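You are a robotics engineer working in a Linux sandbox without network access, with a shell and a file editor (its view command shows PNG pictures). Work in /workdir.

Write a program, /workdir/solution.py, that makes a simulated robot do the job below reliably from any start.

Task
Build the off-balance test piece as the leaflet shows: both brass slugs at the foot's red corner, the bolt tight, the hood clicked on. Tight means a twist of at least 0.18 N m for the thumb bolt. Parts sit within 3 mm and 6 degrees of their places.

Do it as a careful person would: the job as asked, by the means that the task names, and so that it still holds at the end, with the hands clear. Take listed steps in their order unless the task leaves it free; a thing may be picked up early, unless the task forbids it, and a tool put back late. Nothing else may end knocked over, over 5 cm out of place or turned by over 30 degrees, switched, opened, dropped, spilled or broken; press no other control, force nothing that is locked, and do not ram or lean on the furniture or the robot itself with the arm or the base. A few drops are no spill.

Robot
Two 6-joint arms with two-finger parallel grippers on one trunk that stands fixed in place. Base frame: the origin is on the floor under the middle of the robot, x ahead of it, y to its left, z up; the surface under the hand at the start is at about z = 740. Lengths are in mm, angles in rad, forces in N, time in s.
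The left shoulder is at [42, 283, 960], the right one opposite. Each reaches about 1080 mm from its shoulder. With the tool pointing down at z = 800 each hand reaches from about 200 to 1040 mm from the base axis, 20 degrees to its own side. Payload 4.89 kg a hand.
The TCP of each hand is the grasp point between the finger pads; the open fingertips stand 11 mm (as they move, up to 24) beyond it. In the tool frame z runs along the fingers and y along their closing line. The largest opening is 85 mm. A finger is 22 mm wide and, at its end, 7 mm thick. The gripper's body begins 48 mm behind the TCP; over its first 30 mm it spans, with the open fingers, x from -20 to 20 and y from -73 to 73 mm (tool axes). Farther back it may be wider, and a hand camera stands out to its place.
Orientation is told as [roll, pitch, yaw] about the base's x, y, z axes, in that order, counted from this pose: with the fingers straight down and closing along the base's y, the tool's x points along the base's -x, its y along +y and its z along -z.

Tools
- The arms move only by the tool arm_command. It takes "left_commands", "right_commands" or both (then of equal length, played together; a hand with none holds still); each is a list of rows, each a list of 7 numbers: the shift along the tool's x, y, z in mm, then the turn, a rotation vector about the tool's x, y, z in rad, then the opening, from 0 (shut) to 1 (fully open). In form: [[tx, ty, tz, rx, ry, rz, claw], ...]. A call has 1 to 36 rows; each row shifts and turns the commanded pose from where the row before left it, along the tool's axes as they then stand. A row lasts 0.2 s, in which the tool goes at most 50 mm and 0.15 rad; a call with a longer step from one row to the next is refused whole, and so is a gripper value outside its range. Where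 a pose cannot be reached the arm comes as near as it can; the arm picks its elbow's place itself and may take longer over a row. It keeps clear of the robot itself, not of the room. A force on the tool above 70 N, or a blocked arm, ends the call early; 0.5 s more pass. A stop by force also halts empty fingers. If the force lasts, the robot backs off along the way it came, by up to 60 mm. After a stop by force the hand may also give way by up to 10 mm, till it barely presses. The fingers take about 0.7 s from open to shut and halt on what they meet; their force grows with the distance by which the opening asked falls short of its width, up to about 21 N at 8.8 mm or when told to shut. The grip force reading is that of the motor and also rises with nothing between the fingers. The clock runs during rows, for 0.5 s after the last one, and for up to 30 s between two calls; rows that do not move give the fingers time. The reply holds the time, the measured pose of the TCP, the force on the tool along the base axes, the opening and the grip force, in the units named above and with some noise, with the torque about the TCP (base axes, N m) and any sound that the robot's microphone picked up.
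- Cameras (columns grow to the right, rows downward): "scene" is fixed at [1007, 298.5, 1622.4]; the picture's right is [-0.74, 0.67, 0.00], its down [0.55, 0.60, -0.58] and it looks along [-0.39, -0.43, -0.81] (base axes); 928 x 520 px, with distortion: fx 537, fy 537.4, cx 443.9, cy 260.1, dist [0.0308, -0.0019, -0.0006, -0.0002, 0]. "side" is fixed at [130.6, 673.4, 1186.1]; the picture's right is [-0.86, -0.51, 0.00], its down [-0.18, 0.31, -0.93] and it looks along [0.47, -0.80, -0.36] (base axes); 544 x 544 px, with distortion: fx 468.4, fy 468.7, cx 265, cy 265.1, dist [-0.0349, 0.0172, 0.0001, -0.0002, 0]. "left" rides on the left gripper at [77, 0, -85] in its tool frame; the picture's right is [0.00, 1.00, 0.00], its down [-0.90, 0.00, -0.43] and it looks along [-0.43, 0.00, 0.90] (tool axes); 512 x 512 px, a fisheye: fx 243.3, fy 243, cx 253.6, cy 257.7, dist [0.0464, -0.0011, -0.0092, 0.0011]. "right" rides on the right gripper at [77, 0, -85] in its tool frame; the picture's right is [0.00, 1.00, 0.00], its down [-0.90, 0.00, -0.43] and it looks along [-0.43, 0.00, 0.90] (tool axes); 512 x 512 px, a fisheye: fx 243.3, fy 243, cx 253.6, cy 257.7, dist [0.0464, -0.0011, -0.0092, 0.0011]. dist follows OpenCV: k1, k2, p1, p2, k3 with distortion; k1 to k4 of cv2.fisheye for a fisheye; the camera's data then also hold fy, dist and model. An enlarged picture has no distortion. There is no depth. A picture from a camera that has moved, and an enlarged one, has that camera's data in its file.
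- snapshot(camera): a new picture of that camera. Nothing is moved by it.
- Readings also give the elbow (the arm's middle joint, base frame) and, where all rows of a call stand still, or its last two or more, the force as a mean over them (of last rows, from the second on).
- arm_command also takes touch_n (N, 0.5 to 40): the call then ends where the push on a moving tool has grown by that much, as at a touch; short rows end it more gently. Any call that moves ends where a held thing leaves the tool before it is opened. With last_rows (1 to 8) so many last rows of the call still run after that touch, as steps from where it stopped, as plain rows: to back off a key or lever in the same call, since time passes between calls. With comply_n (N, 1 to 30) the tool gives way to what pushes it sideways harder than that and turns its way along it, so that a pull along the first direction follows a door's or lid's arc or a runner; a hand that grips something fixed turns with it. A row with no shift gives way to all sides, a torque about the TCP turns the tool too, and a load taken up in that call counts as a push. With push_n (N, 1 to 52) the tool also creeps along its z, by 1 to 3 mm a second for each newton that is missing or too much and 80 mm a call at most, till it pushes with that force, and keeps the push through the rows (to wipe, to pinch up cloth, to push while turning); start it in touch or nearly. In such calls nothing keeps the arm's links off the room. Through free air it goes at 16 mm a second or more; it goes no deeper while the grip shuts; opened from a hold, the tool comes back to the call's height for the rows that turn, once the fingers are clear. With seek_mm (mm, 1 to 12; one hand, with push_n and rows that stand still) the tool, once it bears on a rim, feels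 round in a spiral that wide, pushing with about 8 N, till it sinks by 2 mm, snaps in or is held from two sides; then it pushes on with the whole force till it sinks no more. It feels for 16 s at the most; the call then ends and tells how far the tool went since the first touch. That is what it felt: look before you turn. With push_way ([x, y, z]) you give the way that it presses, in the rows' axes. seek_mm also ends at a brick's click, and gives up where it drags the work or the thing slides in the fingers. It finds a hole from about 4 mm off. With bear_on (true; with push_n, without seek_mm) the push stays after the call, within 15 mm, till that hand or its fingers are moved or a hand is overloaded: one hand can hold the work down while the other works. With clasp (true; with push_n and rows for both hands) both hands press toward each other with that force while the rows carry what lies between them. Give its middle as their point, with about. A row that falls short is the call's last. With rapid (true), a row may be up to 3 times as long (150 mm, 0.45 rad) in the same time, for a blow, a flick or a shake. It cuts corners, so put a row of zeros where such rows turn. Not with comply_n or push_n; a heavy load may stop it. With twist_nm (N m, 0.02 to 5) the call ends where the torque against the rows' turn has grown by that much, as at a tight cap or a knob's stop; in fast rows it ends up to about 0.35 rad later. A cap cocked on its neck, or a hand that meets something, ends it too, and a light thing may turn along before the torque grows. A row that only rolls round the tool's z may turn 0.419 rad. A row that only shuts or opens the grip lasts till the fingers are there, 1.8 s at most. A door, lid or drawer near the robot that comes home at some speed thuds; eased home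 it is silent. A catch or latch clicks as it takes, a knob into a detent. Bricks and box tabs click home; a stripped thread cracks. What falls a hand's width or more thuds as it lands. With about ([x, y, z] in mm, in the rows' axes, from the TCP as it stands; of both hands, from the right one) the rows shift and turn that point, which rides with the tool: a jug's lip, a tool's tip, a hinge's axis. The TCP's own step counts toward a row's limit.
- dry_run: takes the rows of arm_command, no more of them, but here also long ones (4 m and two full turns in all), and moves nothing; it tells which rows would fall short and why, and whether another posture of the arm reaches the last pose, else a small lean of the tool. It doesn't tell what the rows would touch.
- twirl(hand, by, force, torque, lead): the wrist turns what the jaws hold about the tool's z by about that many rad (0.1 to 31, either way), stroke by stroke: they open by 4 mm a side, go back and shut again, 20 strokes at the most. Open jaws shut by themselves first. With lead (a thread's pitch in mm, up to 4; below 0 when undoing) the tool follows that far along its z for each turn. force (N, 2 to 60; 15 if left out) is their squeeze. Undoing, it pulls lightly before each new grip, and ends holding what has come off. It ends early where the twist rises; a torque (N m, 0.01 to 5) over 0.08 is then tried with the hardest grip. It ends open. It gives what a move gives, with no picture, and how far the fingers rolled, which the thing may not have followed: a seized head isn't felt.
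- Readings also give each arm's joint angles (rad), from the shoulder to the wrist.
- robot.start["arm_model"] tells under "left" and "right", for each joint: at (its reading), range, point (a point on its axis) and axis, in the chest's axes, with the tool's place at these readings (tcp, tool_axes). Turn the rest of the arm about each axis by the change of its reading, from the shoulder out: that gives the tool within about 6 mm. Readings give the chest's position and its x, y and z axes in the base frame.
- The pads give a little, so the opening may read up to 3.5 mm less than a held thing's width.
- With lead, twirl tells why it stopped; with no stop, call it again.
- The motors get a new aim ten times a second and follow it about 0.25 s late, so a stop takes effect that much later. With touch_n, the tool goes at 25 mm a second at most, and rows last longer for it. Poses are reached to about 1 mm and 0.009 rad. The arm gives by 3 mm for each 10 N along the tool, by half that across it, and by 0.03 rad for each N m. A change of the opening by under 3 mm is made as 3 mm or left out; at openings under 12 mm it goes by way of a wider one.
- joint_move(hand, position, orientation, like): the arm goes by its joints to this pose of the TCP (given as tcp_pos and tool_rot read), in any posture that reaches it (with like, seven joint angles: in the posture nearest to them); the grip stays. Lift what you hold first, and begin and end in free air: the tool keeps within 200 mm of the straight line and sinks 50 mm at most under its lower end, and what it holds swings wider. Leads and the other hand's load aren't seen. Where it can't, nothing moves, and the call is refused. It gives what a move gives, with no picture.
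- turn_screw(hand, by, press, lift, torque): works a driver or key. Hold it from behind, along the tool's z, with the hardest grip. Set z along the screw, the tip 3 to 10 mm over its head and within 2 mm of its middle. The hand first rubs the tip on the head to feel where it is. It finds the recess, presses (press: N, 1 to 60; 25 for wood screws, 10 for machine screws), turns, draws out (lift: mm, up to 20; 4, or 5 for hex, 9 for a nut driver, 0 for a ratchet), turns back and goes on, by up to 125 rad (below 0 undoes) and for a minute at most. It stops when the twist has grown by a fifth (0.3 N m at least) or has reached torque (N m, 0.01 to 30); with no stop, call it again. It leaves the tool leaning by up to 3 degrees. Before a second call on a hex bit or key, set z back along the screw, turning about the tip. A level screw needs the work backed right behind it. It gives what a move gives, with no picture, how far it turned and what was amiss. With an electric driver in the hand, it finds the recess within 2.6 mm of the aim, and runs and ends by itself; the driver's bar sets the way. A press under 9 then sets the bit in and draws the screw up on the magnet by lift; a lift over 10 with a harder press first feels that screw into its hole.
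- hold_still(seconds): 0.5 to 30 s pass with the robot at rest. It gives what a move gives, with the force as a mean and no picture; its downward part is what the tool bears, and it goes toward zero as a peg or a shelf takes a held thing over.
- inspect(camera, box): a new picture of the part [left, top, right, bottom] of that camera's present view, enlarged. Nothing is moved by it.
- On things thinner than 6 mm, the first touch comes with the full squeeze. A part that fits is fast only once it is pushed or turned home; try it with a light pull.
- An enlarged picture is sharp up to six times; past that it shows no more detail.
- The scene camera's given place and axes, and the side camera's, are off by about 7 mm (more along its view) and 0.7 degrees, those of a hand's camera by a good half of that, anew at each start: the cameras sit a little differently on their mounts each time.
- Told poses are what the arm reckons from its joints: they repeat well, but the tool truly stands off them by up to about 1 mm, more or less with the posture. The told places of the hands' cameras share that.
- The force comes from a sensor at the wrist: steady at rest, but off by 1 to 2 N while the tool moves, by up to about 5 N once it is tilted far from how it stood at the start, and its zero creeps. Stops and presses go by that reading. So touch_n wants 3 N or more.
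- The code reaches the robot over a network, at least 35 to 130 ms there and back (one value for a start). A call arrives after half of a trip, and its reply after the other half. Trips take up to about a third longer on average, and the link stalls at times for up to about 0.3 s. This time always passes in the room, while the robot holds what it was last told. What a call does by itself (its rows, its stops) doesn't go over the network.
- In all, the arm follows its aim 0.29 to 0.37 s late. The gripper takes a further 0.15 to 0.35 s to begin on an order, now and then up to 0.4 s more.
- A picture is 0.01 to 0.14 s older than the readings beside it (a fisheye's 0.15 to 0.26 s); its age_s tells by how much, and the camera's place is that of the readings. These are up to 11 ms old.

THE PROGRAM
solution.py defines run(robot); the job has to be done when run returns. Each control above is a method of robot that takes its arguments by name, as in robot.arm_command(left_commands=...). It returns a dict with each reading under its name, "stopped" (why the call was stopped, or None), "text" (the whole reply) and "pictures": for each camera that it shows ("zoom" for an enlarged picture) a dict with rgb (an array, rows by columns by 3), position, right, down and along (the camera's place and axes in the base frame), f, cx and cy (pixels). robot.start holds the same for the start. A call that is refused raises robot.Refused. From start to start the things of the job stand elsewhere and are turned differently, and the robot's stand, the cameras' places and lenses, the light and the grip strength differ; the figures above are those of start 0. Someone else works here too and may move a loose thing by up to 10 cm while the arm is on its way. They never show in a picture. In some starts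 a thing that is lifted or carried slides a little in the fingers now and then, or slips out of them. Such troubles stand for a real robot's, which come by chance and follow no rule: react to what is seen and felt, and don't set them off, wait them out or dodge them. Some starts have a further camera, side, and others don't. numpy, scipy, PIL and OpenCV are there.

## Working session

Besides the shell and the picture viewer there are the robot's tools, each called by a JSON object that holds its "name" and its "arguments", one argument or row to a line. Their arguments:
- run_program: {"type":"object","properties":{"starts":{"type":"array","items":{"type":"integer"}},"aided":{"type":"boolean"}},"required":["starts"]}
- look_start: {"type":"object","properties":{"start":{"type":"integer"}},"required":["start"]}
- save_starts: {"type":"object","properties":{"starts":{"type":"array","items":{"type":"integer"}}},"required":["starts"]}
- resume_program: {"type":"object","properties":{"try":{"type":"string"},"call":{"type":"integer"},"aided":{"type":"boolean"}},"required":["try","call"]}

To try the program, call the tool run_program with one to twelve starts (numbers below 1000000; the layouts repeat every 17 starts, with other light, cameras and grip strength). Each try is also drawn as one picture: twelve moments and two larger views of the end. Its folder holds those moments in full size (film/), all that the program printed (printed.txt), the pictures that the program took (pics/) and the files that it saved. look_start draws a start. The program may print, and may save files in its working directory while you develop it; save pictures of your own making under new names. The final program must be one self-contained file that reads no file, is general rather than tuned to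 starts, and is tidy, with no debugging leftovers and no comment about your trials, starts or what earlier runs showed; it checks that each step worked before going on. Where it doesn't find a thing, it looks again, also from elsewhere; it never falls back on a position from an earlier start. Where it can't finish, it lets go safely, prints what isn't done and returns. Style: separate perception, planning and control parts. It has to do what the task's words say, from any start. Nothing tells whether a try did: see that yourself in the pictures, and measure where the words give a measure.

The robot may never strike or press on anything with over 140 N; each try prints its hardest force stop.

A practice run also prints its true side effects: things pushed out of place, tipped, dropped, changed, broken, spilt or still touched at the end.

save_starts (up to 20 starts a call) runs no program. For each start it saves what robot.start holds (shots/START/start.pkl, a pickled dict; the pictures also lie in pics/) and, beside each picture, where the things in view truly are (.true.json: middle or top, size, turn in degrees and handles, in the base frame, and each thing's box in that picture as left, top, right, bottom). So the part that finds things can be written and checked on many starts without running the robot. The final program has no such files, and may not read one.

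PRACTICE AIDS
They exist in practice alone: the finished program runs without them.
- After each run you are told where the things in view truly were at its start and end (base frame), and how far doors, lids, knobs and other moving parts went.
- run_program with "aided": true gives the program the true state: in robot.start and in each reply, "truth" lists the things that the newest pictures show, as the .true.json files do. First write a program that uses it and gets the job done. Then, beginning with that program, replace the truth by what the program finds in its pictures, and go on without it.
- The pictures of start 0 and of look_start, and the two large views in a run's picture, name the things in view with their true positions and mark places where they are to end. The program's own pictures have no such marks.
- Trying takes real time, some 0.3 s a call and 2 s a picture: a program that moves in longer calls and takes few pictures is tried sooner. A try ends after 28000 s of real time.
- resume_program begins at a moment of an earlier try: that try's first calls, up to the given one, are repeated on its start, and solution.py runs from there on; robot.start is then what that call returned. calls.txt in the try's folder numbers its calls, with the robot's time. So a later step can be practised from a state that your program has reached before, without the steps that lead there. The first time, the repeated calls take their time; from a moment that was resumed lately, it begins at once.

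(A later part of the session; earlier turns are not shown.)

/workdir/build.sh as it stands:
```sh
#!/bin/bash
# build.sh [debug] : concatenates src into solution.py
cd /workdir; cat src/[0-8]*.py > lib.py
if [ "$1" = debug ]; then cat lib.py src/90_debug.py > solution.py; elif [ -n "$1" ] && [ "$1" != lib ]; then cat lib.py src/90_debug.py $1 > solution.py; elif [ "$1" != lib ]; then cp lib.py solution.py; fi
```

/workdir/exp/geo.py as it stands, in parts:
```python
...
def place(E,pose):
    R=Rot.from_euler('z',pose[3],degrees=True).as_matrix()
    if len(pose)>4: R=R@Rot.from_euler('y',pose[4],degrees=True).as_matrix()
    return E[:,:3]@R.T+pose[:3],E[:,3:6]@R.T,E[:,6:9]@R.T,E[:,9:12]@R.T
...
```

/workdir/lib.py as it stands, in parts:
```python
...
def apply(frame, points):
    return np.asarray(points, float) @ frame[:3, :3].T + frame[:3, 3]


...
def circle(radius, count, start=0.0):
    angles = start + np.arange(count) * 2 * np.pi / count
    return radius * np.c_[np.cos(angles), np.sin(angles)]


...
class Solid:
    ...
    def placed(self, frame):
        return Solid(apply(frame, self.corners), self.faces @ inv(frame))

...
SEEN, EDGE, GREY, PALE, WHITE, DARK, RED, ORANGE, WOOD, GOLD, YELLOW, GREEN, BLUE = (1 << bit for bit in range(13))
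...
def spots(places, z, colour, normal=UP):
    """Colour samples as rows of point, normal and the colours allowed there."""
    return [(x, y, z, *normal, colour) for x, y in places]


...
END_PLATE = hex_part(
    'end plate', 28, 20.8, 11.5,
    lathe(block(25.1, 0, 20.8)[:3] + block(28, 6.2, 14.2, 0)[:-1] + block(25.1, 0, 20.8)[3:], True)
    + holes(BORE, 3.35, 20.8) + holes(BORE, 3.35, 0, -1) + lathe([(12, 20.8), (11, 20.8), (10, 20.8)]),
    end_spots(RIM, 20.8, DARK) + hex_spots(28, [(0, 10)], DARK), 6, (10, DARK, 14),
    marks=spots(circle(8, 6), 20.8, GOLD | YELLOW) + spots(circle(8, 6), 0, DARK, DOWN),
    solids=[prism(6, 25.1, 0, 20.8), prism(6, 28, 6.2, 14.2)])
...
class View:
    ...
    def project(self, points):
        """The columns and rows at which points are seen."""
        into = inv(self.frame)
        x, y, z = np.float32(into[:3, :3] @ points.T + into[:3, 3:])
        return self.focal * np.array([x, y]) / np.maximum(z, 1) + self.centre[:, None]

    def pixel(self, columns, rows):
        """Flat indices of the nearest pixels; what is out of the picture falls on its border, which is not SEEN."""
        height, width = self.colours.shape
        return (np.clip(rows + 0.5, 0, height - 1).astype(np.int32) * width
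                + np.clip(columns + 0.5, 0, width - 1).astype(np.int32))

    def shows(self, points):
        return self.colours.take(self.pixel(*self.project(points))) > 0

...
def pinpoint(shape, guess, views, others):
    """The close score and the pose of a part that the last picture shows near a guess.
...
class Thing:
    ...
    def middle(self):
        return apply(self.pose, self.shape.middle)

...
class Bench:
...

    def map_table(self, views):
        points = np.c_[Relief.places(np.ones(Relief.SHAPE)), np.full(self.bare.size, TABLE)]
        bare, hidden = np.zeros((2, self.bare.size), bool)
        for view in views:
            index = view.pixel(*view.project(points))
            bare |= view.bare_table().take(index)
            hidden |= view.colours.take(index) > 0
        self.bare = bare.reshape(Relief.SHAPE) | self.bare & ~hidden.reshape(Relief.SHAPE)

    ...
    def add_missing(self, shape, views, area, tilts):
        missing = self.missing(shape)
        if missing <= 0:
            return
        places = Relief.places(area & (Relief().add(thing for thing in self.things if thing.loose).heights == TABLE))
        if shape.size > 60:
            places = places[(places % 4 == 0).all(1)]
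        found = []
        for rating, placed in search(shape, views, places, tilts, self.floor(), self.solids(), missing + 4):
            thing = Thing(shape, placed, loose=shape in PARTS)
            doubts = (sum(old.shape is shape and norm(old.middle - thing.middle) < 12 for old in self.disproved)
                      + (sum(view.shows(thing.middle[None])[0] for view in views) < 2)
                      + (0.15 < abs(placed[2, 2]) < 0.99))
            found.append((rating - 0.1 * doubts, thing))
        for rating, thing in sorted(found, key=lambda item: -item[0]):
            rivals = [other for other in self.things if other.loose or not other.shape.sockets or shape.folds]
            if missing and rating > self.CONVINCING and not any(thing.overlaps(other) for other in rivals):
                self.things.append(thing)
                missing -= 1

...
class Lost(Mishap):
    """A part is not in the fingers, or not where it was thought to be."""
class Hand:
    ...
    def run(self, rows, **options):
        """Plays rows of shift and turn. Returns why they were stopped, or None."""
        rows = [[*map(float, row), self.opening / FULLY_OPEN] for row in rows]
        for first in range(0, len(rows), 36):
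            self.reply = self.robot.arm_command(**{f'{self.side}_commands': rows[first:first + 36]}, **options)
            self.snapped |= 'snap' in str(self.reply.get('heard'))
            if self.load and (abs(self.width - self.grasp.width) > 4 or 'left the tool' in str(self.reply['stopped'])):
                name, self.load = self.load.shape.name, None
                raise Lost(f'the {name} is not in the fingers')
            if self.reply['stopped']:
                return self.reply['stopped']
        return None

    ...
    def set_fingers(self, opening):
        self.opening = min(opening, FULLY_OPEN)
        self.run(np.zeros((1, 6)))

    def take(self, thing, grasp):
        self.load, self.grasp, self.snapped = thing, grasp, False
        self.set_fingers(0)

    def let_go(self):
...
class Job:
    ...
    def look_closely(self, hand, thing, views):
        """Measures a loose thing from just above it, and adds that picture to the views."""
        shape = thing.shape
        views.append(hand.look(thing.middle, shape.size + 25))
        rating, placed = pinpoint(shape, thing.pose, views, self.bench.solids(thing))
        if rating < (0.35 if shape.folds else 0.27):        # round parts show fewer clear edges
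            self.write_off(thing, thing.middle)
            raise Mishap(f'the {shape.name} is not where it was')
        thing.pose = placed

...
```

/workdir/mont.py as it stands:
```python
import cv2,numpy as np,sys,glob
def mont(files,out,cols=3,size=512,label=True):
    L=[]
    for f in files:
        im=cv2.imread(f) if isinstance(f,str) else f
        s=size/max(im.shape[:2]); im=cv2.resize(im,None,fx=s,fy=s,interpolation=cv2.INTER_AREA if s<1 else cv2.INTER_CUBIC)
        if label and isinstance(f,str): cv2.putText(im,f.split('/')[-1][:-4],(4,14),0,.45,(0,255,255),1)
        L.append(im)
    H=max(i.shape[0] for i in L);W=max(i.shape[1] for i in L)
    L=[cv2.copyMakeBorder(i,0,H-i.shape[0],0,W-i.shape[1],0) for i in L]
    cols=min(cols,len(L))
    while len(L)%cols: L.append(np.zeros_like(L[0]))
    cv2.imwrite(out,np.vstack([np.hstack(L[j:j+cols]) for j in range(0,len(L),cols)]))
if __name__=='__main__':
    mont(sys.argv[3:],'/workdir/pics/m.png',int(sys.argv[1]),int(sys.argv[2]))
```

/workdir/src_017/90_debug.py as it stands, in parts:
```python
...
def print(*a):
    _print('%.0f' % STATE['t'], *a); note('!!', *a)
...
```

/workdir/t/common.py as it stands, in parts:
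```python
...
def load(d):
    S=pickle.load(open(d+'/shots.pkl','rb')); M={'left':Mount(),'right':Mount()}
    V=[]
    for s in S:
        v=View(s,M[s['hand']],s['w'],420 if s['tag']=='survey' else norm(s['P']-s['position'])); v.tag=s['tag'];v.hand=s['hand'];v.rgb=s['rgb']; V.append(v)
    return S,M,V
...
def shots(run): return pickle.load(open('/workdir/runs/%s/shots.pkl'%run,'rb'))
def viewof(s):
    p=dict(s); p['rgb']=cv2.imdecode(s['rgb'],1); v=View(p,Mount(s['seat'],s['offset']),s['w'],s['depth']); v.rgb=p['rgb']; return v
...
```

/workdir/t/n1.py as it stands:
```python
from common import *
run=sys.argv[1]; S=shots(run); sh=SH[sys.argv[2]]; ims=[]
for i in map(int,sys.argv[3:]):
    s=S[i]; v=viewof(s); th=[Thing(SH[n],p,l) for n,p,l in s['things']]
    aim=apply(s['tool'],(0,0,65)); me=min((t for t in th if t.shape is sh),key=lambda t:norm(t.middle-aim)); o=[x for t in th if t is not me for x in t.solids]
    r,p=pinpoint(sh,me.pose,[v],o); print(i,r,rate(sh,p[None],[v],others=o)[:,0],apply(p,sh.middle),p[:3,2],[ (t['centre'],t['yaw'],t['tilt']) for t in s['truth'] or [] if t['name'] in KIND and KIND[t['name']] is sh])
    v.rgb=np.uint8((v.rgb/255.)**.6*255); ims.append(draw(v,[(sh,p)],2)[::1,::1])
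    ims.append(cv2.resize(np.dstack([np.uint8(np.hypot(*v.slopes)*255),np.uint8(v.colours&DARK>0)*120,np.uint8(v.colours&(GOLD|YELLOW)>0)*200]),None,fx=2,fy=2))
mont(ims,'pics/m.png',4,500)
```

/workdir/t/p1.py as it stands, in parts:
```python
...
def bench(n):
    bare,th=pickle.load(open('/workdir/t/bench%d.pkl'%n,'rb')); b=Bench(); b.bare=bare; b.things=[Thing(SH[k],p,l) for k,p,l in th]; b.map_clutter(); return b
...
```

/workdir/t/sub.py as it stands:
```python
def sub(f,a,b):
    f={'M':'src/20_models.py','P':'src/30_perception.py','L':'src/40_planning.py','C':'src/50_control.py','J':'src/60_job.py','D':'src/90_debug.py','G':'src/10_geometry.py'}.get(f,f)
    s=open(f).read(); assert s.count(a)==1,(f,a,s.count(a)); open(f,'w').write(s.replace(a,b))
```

View /workdir/pics/m.png

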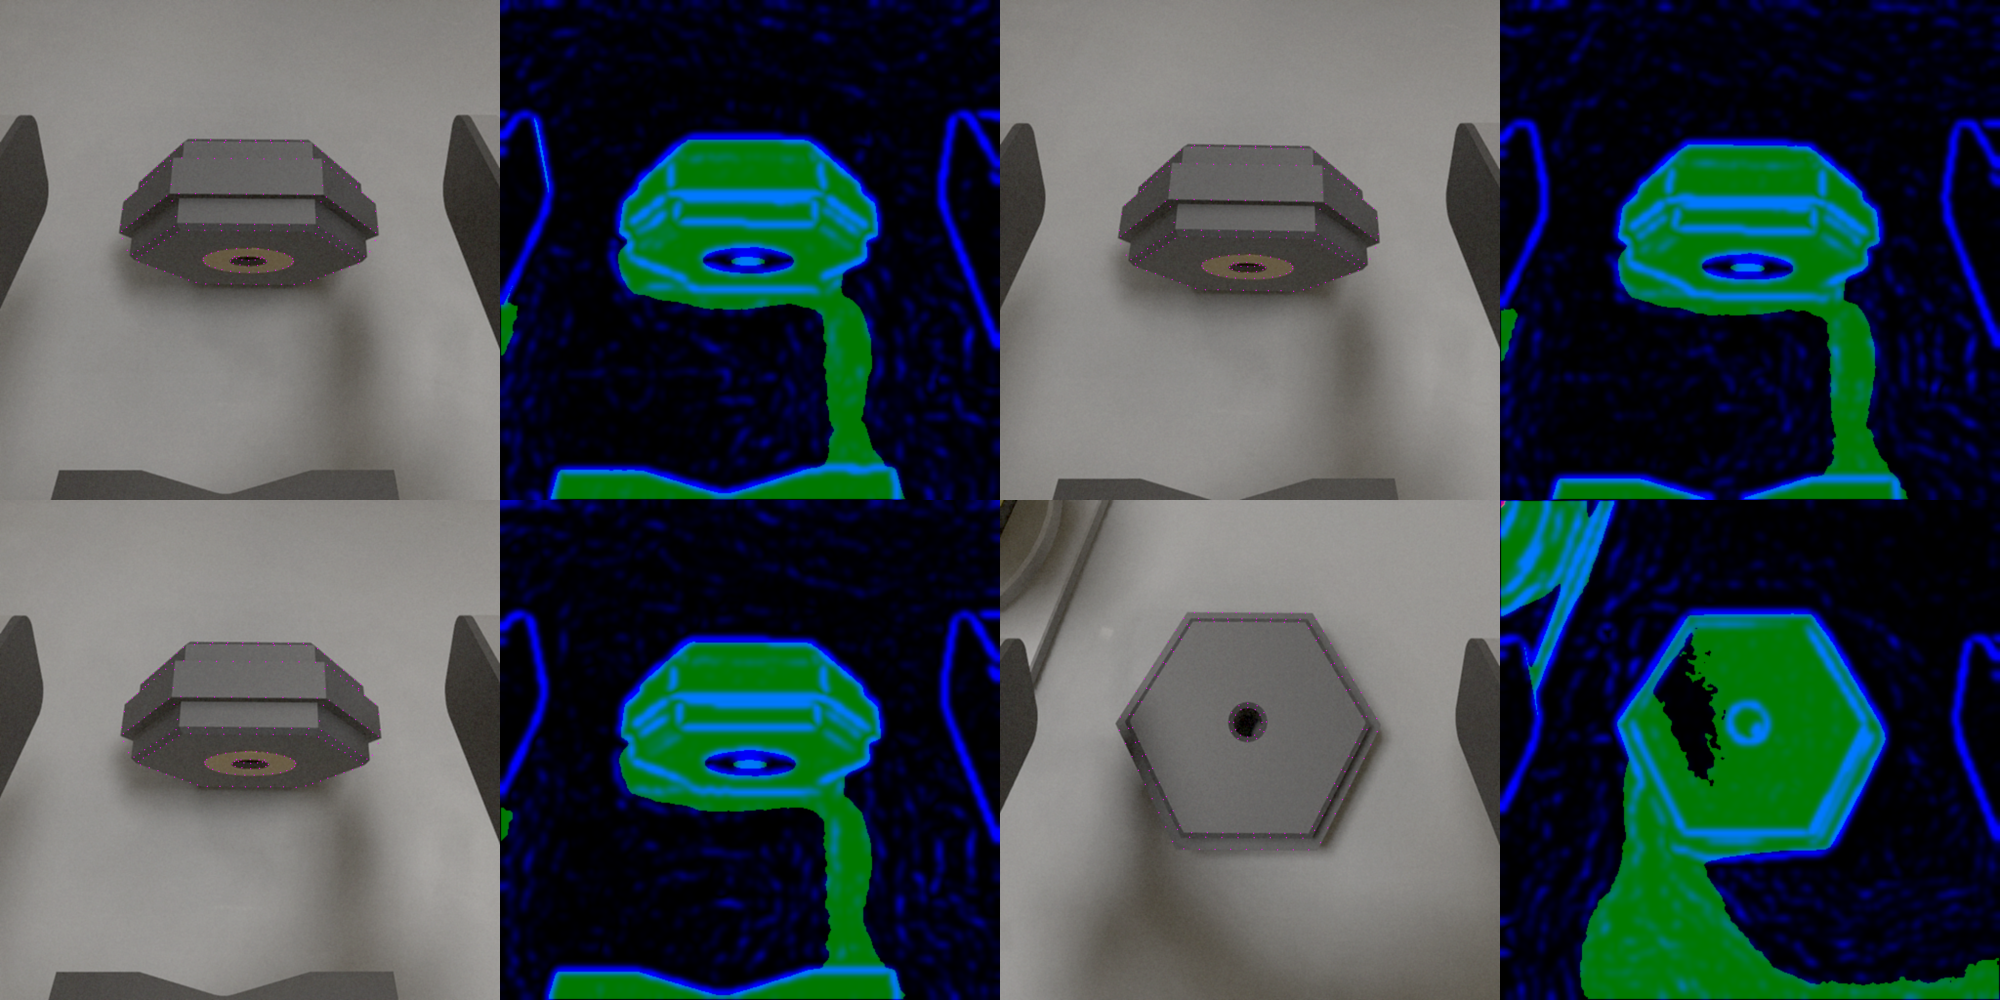

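```bash
cd /workdir && export OMP_NUM_THREADS=1; python3 - <<'E'
import sys; sys.path.insert(0,'t')
from common import *
s=shots('018_start90')[69]; v=viewof(s); p=[p for n,p,l in s['things'] if n=='end plate'][0]; p=pinpoint(END_PLATE,p,[v],[])[1]
pts=apply(p,np.c_[circle(8,6),np.full(6,20.8)]); i=v.pixel(*v.project(pts)); print([bin(c) for c in v.colours.take(i)], v.rgb.reshape(-1,3)[i], v.rgb[20,20])
E
for r in 88 87 85; do echo == $r; grep "PLAN\|!!\|STOCK\|REFINE\|TRUE\|INHAND\|LOWER\|SITS" runs/018_start$r/log.txt | cut -c1-190 | awk -v r=$r '(r==88&&$1>350&&$1<520)||(r==87&&$1>135&&$1<300)||(r==85&&$1>530&&$1<640)'; done
```

```text
['0b100000001', '0b100000011', '0b100000001', '0b100000001', '0b100000011', '0b100000011'] [[57 43 28]
 [56 47 29]
 [54 43 26]
 [54 43 27]
 [56 45 28]
 [57 45 27]] [85 80 78]
== 88
 356.6 !! injected drop of the green slug
 377.1 STOCK missing [] gre[501 102 747]90 gre[617  26 747]90 bra[601  51 747]90 bol[ 591 -151  749]84 end[747  33 750]0 kee[742 158 749]0 hoo[ 491 -271  753]0 sle[761 -74 781]0
 377.1 PLAN green slug [617.2  26.1 747.2] left table [424.  280.  747.2] w 14 tilts 0 0 q7 [-76.4   0.9]
 391.4 REFINE green slug 0.55 [ 0.6 -0.3 -0.   0.  -0.   0.7] tilt 90.0
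 391.4 TRUE [617.5  25.9 747.2] [([501.0, 103.0, 747.0], 178.0, 90), ([618.0, 27.0, 747.0], -12.0, 90)]
 391.4 PLAN green slug [617.5  25.9 747.2] left table [424.  280.  747.2] w 14 tilts 0 0 q7 [-75.6   0.9]
 403.8 INHAND green slug [-0.2 -0.2  0.7  0.   0.  -0.2] edges 0.61
 408.1 LOWER True [-0.1  0.2 -1.1 -0.   0.   0. ]
 411.5 PLAN green slug [440.  280.  747.2] left table [440. 280. 740.] w 14 tilts 45 45 q7 [ 0.4 42.8]
 421.0 REFINE green slug 0.47 [-0.5  0.  -0.   0.  -0.   0.1] tilt 90.0
 421.0 TRUE [439.5 280.1 747.2] [([501.0, 103.0, 747.0], 178.0, 90), ([440.0, 280.0, 747.0], 90.0, 90)]
 421.0 PLAN green slug [439.5 280.1 747.2] left table [440. 280. 740.] w 14 tilts 45 45 q7 [ 0.5 42.8]
 433.2 !! the green slug is not in the fingers
 454.1 STOCK missing [] gre[458 281 747]90 gre[501 103 747]90 bra[601  51 747]90 bol[ 591 -151  749]84 end[747  33 750]0 kee[742 158 749]0 hoo[ 491 -271  753]0 sle[761 -74 781]0
 454.1 PLAN green slug [457.5 281.1 747.2] left table [452.  366.1 747.2] w 14 tilts 0 0 q7 [ 0.7 44.2]
 468.1 REFINE green slug 0.56 [-0.2  0.2 -0.   0.   0.   0.4] tilt 90.0
 468.1 TRUE [457.3 281.4 747.2] [([501.0, 103.0, 747.0], 178.0, 90), ([458.0, 282.0, 747.0], 90.0, 90)]
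 468.1 PLAN green slug [457.3 281.4 747.2] left table [452.  366.1 747.2] w 14 tilts 0 0 q7 [ 1.  44.2]
 479.4 INHAND green slug [-0.  -0.3 -0.   0.   0.1 -0.2] edges 0.64
 483.4 LOWER True [-0.2 -0.  -0.4  0.1 -0.1  0.1]
 486.9 PLAN green slug [500.7 102.9 747.2] left table [563.9 432.  747.2] w 32.0 tilts 0 0 q7 [18.7 42.4]
 494.5 REFINE green slug 0.57 [ 0.4 -0.3 -0.  -0.   0.   0.7] tilt 90.0
 494.5 TRUE [500.9 102.6 747.2] [([501.0, 103.0, 747.0], 178.0, 90), ([461.0, 380.0, 747.0], 150.0, 90)]
 494.5 PLAN green slug [500.9 102.6 747.2] left table [563.9 432.  747.2] w 32.0 tilts 0 0 q7 [19.4 42.4]
 507.9 INHAND green slug [-0.  -0.1  0.3  0.   2.   0. ] edges 0.88
 511.9 LOWER True [-1.   0.1 -0.7  0.3 -0.2  0. ]
 514.6 PLAN green slug [550.  440.  747.2] left table [550. 440. 740.] w 14 tilts 45 45 q7 [114.8  14. ]
== 87
 141.2 !! injected drop of the aluminium slug
 160.0 SITS False aluminium slug 0.07 [  7.  86. 100.] [-0.7 -0.5  2.5  0.   0.4  0.1]
 181.0 STOCK missing [] alu[626 -28 747]90 sle[ 774 -104  781]0 alu[380  45 756]0 gre[451 -40 756]0 gre[644   7 756]0 bra[690   4 756]0 bra[563 -55 756]0 bol[ 604 -358  749]84 end[ 655 -466 
 181.0 PLAN aluminium slug [379.8  44.6 756. ] right final w 14 tilts 0 0 q7 [78.3 -0.6]
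 194.1 REFINE aluminium slug 0.48 [-1.6 -1.2 -0.   0.   0.  -6.3] tilt 0.0
 194.1 TRUE [378.3  43.4 756. ] [([379.0, 43.0, 756.0], -127.0, 0), ([626.0, -28.0, 747.0], 151.0, 90)]
 194.1 PLAN aluminium slug [378.3  43.4 756. ] right final w 14 tilts 0 0 q7 [72.  -0.6]
 204.2 INHAND aluminium slug [-0.  0.  1.  0. -0.  0.] edges 0.44
 211.2 LOWER True [ 0.7 -0.2 -1.2  0.1 -0.3 -0. ]
 214.4 SITS True aluminium slug 0.67 [ 67.  95. 100.] [-0.5  0.4  0.2 -0.   0.1  0.8]
 214.4 !! there is no way to take hold of the aluminium slug
 235.8 STOCK missing [] alu[626 -28 747]90 sle[ 774 -104  781]0 gre[451 -41 756]0 gre[644   6 756]0 bra[688   2 756]0 bra[562 -56 756]0 bol[ 605 -359  749]84 end[ 655 -466  750]0 kee[377 128
 235.8 PLAN aluminium slug [626.2 -27.8 747.2] left table [760.  80. 740.] w 14 tilts 30 60 q7 [-98.4  41.4]
 258.4 REFINE aluminium slug 0.49 [-3.2 -2.  -0.   0.  -0.  -8.8] tilt 90.0
 258.4 TRUE [625.2 -31.  747.2] [([558.0, -142.0, 776.0], 135.0, 0), ([626.0, -28.0, 747.0], 151.0, 90)]
 258.4 PLAN aluminium slug [625.2 -31.  747.2] left table [760.  80. 740.] w 14 tilts 30 60 q7 [-107.7   41.4]
 274.8 INHAND aluminium slug [-0.1  0.1  3.6 -0.  -0.3  0. ] edges 0.66
 278.5 LOWER True [ 0.  -0.4 -3.2 -0.1  0.1 -0.3]
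 281.4 PLAN aluminium slug [760.  80. 756.] left final w 14 tilts 0 0 q7 [16.  24.5]
 285.7 REFINE aluminium slug 0.59 [ 0.6  2.8 -0.   0.  -0.  -8.4] tilt 0.0
 285.7 TRUE [760.6  82.8 756. ] [([558.0, -142.0, 776.0], 135.0, 0), ([761.0, 83.0, 756.0], -102.0, 0)]
 285.7 PLAN aluminium slug [760.6  82.8 756. ] left final w 14 tilts 0 0 q7 [22.4 24.5]
 295.3 INHAND aluminium slug [-0.2 -0.1  0.2  0.1 -0.2 -0. ] edges 0.56
== 85
 530.4 SITS True sleeve 0.78 [ 78.  98. 100.] [ 0.4 -0.3 -0.1  0.   0.2 -0.3]
 530.4 PLAN end plate [ 478.8 -204.8  750.4] right final w 56 tilts 0 0 q7 [31.8  1.5]
 534.5 REFINE end plate 0.55 [-0.1 -0.5 -0.   0.  -0.   0.1] tilt 0.0
 534.5 TRUE [ 478.7 -205.3  750.4] [([478.0, -205.0, 751.0], 163.0, 0)]
 534.5 PLAN end plate [ 478.7 -205.3  750.4] right final w 56 tilts 0 0 q7 [31.9  1.5]
 545.2 !! the end plate is not in the fingers
 556.8 SITS True end plate 0.68 [ 68.  99. 100.] [ 0.2 -0.2 -0.   0.  -0.1 -0.2]
 556.8 PLAN bolt [792.4 -42.3 748.8] right table [ 607.8 -195.7  743.2] w 26 tilts 6 6 q7 [106.5 -35.4]
 564.2 REFINE bolt 0.54 [ 2.7  0.3 -0.  -0.  -0.   1.3] tilt 83.5
 564.2 TRUE [794.2 -42.7 748.8] [([793.0, -42.0, 748.0], -54.0, 83)]
 564.2 PLAN bolt [794.2 -42.7 748.8] right table [ 607.8 -195.7  743.2] w 26 tilts 6 6 q7 [107.9 -35.4]
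 578.6 INHAND bolt [-0.9 -0.   0.2  0.  -0.   0. ] edges 0.36
 582.9 LOWER True [ 0.1 -0.3  0.4  0.3  0.1  0.1]
 585.8 PLAN bolt [ 650.  -220.   748.8] right final w 26 tilts 38 45 q7 [-21.9  15.9]
 589.1 REFINE bolt 0.41 [ 3.6  3.4 -0.  -0.  -0.  -3.7] tilt 83.5
 589.1 TRUE [ 651.9 -219.3  748.8] [([651.0, -221.0, 748.0], 149.0, 83)]
 589.1 PLAN bolt [ 651.9 -219.3  748.8] right final w 26 tilts 38 45 q7 [-24.4  15.9]
 600.0 INHAND bolt [ 0.2 -4.1  1.   1.7  0.1 -1.7] edges 0.65
 611.5 LOWER True [ 0.9  0.5  0.2  0.1 -0.2  0.2]
 614.5 SITS True bolt 0.51 [ 51.  98. 100.] [ 0.1 -0.1 -0.3 -0.3  0.3 -0.7]
```

```bash
cd /workdir && awk '$1>420&&$1<437' runs/018_start88/log.txt | cut -c1-200;  awk '$1>534&&$1<557' runs/018_start85/log.txt | cut -c1-200; for r in runs/018*; do echo $r $(awk '/STEP bolt/{f=1} /STEP hood/{f=0} f' $r/log.txt | grep -c "'touch_n': 4") $(grep TWIST $r/log.txt | cut -c8-); done; grep -h "SITS" runs/018*/log.txt | awk '{print $3,$4,($5~/^[0-9]/)?$5:$6}' | sort -k1,1 -k2,2 -k3,3n | awk '{k=$1" "$2; if (c[k]++<5) a[k]=a[k]" "$3} END{for(k in a) print k, c[k], a[k]}' | sort
```

```text
 421.0     l 12  [458.4 280.6 811.7] F [-1.1, -1.1, 0.9] Tz -0.1 w 26.8  
 421.0   shot 54 look_closely
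 421.0 REFINE green slug 0.47 [-0.5  0.  -0.   0.  -0.   0.1] tilt 90.0
 421.0 TRUE [439.5 280.1 747.2] [([501.0, 103.0, 747.0], 178.0, 90), ([440.0, 280.0, 747.0], 90.0, 90)]
 421.0 PLAN green slug [439.5 280.1 747.2] left table [440. 280. 740.] w 14 tilts 45 45 q7 [ 0.5 42.8]
 430.2     l 11 {'touch_n': 5} [457.2 280.6 767. ] F [-0.8, -1.5, 2.4] Tz -0.12 w 26.8  
 431.6     l 1  [457.2 280.6 766.9] F [-1.2, -1.1, 2.0] Tz -0.09 w 13.6  
 433.2     l 18  [451.4 278.9 797.2] F [0.0, -1.5, -0.2] Tz -0.1 w 0.0 row 5 (left the held thing left the tool 
 433.2 !! the green slug is not in the fingers
 434.6     l 1  [451.5 278.8 797.2] F [0.1, -1.4, 0.0] Tz -0.1 w 26.8  
 436.1     l 4  [452.  273.9 841.9] F [-0.7, -1.0, -0.2] Tz -0.08 w 26.8  
 534.5     r 14  [ 479.5 -204.9  810.9] F [0.1, 0.4, -0.6] Tz 0.0 w 68.8  
 534.5   shot 64 look_closely
 534.5 REFINE end plate 0.55 [-0.1 -0.5 -0.   0.  -0.   0.1] tilt 0.0
 534.5 TRUE [ 478.7 -205.3  750.4] [([478.0, -205.0, 751.0], 163.0, 0)]
 534.5 PLAN end plate [ 478.7 -205.3  750.4] right final w 56 tilts 0 0 q7 [31.9  1.5]
 538.4     r 11 {'touch_n': 5} [ 478.3 -206.2  767.6] F [0.2, -0.3, -0.1] Tz 0.02 w 68.8  
 540.5     r 1  [ 478.  -206.3  767.7] F [0.7, -0.6, -0.7] Tz 0.03 w 55.9  
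 545.2     r 19  [645.1  49.6 883.3] F [0.0, 0.1, -0.3] Tz 0.0 w 49.9  
 545.2 !! the end plate is not in the fingers
 546.8     r 1  [644.8  49.6 882.3] F [0.0, -0.8, -0.1] Tz 0.01 w 69.2  
 548.4     r 4  [644.8  49.6 928. ] F [0.1, -0.1, -0.6] Tz -0.02 w 69.2  
 551.5     r 11  [578.8  49.1 994. ] F [0.2, 0.4, -0.9] Tz -0.02 w 69.2  
 551.5   shot 65 confirm
 556.8     r 21  [667.6 -13.4 994.5] F [0.1, -0.3, 0.1] Tz 0.01 w 69.2  
 556.8   shot 66 confirm
 556.8 SITS True end plate 0.68 [ 68.  99. 100.] [ 0.2 -0.2 -0.   0.  -0.1 -0.2]
 556.8 ==== STEP bolt
 556.8 PLAN bolt [792.4 -42.3 748.8] right table [ 607.8 -195.7  743.2] w 26 tilts 6 6 q7 [106.5 -35.4]
runs/018_start84 2 TWIST 0.29 True grip 22.6
runs/018_start85 3 TWIST 0.29 True grip 25.8
runs/018_start86 3 TWIST 0.29 True grip 42.1
runs/018_start87 2 TWIST 0.29 True grip 21.5
runs/018_start88 2 TWIST 0.29 True grip 31.4
runs/018_start89 2 TWIST 0.29 True grip 28.5
runs/018_start90 0
runs/018_start91 3 TWIST 0.29 True grip 37.3
runs/018_start92 2 TWIST 0.29 True grip 41.2
runs/018_start93 3 TWIST 0.29 True grip 23.9
runs/018_start94 1 TWIST 0.29 True grip 38.4
runs/018_start95 2 TWIST 0.29 True grip 26.7
False aluminium 5  0.02 0.03 0.04 0.06 0.07
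False bolt 1  0.00
False brass 5  0.00 0.00 0.01 0.01 0.01
False carrier 2  0.00 0.00
False end 1  0.01
False green 6  0.00 0.00 0.00 0.00 0.00
False hood 2  0.00 0.10
False keeper 1  0.02
True aluminium 24  0.65 0.67 0.67 0.68 0.68
True bolt 22  0.43 0.46 0.46 0.47 0.47
True brass 24  0.57 0.58 0.58 0.60 0.60
True carrier 12  0.64 0.65 0.66 0.66 0.66
True end 11  0.56 0.57 0.57 0.57 0.58
True green 24  0.61 0.63 0.64 0.64 0.64
True hood 11  0.67 0.69 0.69 0.69 0.70
True keeper 12  0.37 0.66 0.66 0.66 0.67
True sleeve 12  0.71 0.72 0.73 0.73 0.75
```

```bash
cd /workdir && export OMP_NUM_THREADS=1 && PYTHONPATH=$PYTHONPATH:t python3 - <<'E'
from sub import sub
sub('M',"spots(circle(8, 6), 20.8, GOLD | YELLOW)","spots(circle(8, 6), 20.8, GOLD | YELLOW | WOOD)")
sub('C','''            if self.load and (abs(self.width - self.grasp.width) > 4 or 'left the tool' in str(self.reply['stopped'])):
                name, self.load = self.load.shape.name, None
                raise Lost(f'the {name} is not in the fingers')
''','''            if self.load and (self.width < 2 or 'left the tool' in str(self.reply['stopped'])):
                name, self.load = self.load.shape.name, None
                raise Lost(f'the {name} has slipped out of the fingers')
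''')
sub('C','''        self.load, self.grasp, self.snapped = thing, grasp, False
        self.set_fingers(0)
''','''        self.grasp, self.snapped = grasp, False
        self.set_fingers(0)
        if abs(self.width - grasp.width) > 4:
            raise Lost(f'the fingers have not shut on the {thing.shape.name}')
        self.load = thing
''')
sub('P','''    def map_table(self, views):''','''    def doubts(self, thing):
        """How often such a thing has been given up in that place."""
        return sum(old.shape is thing.shape and norm(old.middle - thing.middle) < 12 for old in self.disproved)

    def map_table(self, views):''')
sub('P','''            doubts = (sum(old.shape is shape and norm(old.middle - thing.middle) < 12 for old in self.disproved)
                      + (sum(view.shows(thing.middle[None])[0] for view in views) < 2)
                      + (0.15 < abs(placed[2, 2]) < 0.99))
            found.append((rating - 0.1 * doubts, thing))
''','''            seen_once = sum(view.shows(thing.middle[None])[0] for view in views) < 2
            leaning = 0.15 < abs(placed[2, 2]) < 0.99
            found.append((rating - 0.1 * (self.doubts(thing) + seen_once + leaning), thing))
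''')
sub('J','''        if rating < (0.35 if shape.folds else 0.27):        # round parts show fewer clear edges
''','''        enough = 0.35 if shape.folds else 0.27      # round parts show fewer clear edges
        if rating < enough - 0.05 * min(2, self.bench.doubts(thing)):       # less will do if it keeps turning up there
''')
E
./build.sh lib; python3 t/n1.py 018_start90 "end plate" 69 73 88 67; grep -h "INHAND" runs/01[4578]_start*/log.txt | tr -d '[]' | awk '{o=($4 ~ /^[0-9-]/)?3:4; z=$(o+3); x=$(o+1); if (z>4||z<-4||x>4||x<-4) print}' | cut -c1-100 | head -50
```

```text
69 0.5171342918696078 [0.52 0.98 1.  ] [ 598.43 -280.97  768.  ] [0.87 0.5  0.  ] [([599.0, -281.0, 768.0], -60.0, 90)]
73 0.5296437189864152 [0.53 0.98 1.  ] [ 598.45 -280.97  768.01] [0.87 0.5  0.  ] [([599.0, -281.0, 768.0], -60.0, 90)]
88 0.5321486398295868 [0.53 0.98 1.  ] [ 598.49 -280.85  768.  ] [0.87 0.5  0.  ] [([599.0, -281.0, 768.0], -60.0, 90)]
67 0.6381425405753409 [0.64 0.82 1.  ] [802.16 -30.88 750.41] [-0.  0. -1.] [([802.0, -32.0, 751.0], -164.0, 180)]
 416.0 INHAND sleeve  1.9  0.1  6.8 -0.1  0.   0.  edges 0.56
 336.7 INHAND sleeve -0.8  0.3  5.6 -0.2 -0.4  0.  edges 0.69
 330.5 INHAND keeper -0.5  0.1  4.2 -0.1 -1.6  0.1 edges 0.71
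 819.7 INHAND hood -1.5 -0.   5.  -0.   2.2 -0.  edges 0.41
 577.4 INHAND bolt  6.7 -0.1 -8.3  0.   5.9 -0.  edges 0.57
 552.8 INHAND bolt -4.6 -0.2  5.5  0.1  0.3 -0.1 edges 0.69
 354.1 INHAND green slug -3.9  0.   5.9  0.  -1.9  0.  edges 0.79
 430.8 INHAND aluminium slug -0. -0.  5.  0. -0.  0. edges 0.71
 287.4 INHAND aluminium slug -4.3  0.   2.6  0.  -5.9  0.  edges 0.65
 357.7 INHAND carrier  0.2 -0.2  5.1  0.1 -0.4 -0.1 edges 0.72
 813.6 INHAND bolt -1.8  0.3  4.9 -0.1 -2.   0.1 edges 0.65
 617.9 INHAND bolt -5.6 -1.5  8.1  0.5 -6.1 -0.8 edges 0.65
 740.8 INHAND bolt -5.7 -1.6  8.6  0.5 -6.2 -0.8 edges 0.64
 862.4 INHAND bolt -5.4 -1.4  9.   0.5 -5.9 -0.7 edges 0.69
 510.6 INHAND bolt -4.4 -0.7  5.4  0.3 -2.1 -0.3 edges 0.73
 220.1 INHAND aluminium slug -4.3  0.  15.9 -0.   7.9 -0.  edges 0.68
 223.9 INHAND aluminium slug -1.9  0.   4.5 -0.  -0.   0.  edges 0.64
```

```bash
cd /workdir && ./build.sh debug && python3 -c "import ast;ast.parse(open('solution.py').read())"; cp -r src src_019; cat > t/chk.py <<'E'
# usage: chk.py RUNPREFIX : summary of logs
import sys,glob,re
for d in sorted(glob.glob('/workdir/runs/%s_start*'%sys.argv[1])):
    print(d.split('/')[-1], '|'.join(l.strip() for l in open(d+'/printed.txt'))[:300])
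E
ls runs/018_start90; df -h /workdir | tail -1
```

```text
calls.txt
film
film.png
log.txt
pics
printed.txt
shots.pkl
solution.py
/dev/vda        252G  6.0G   76G   8% /
```

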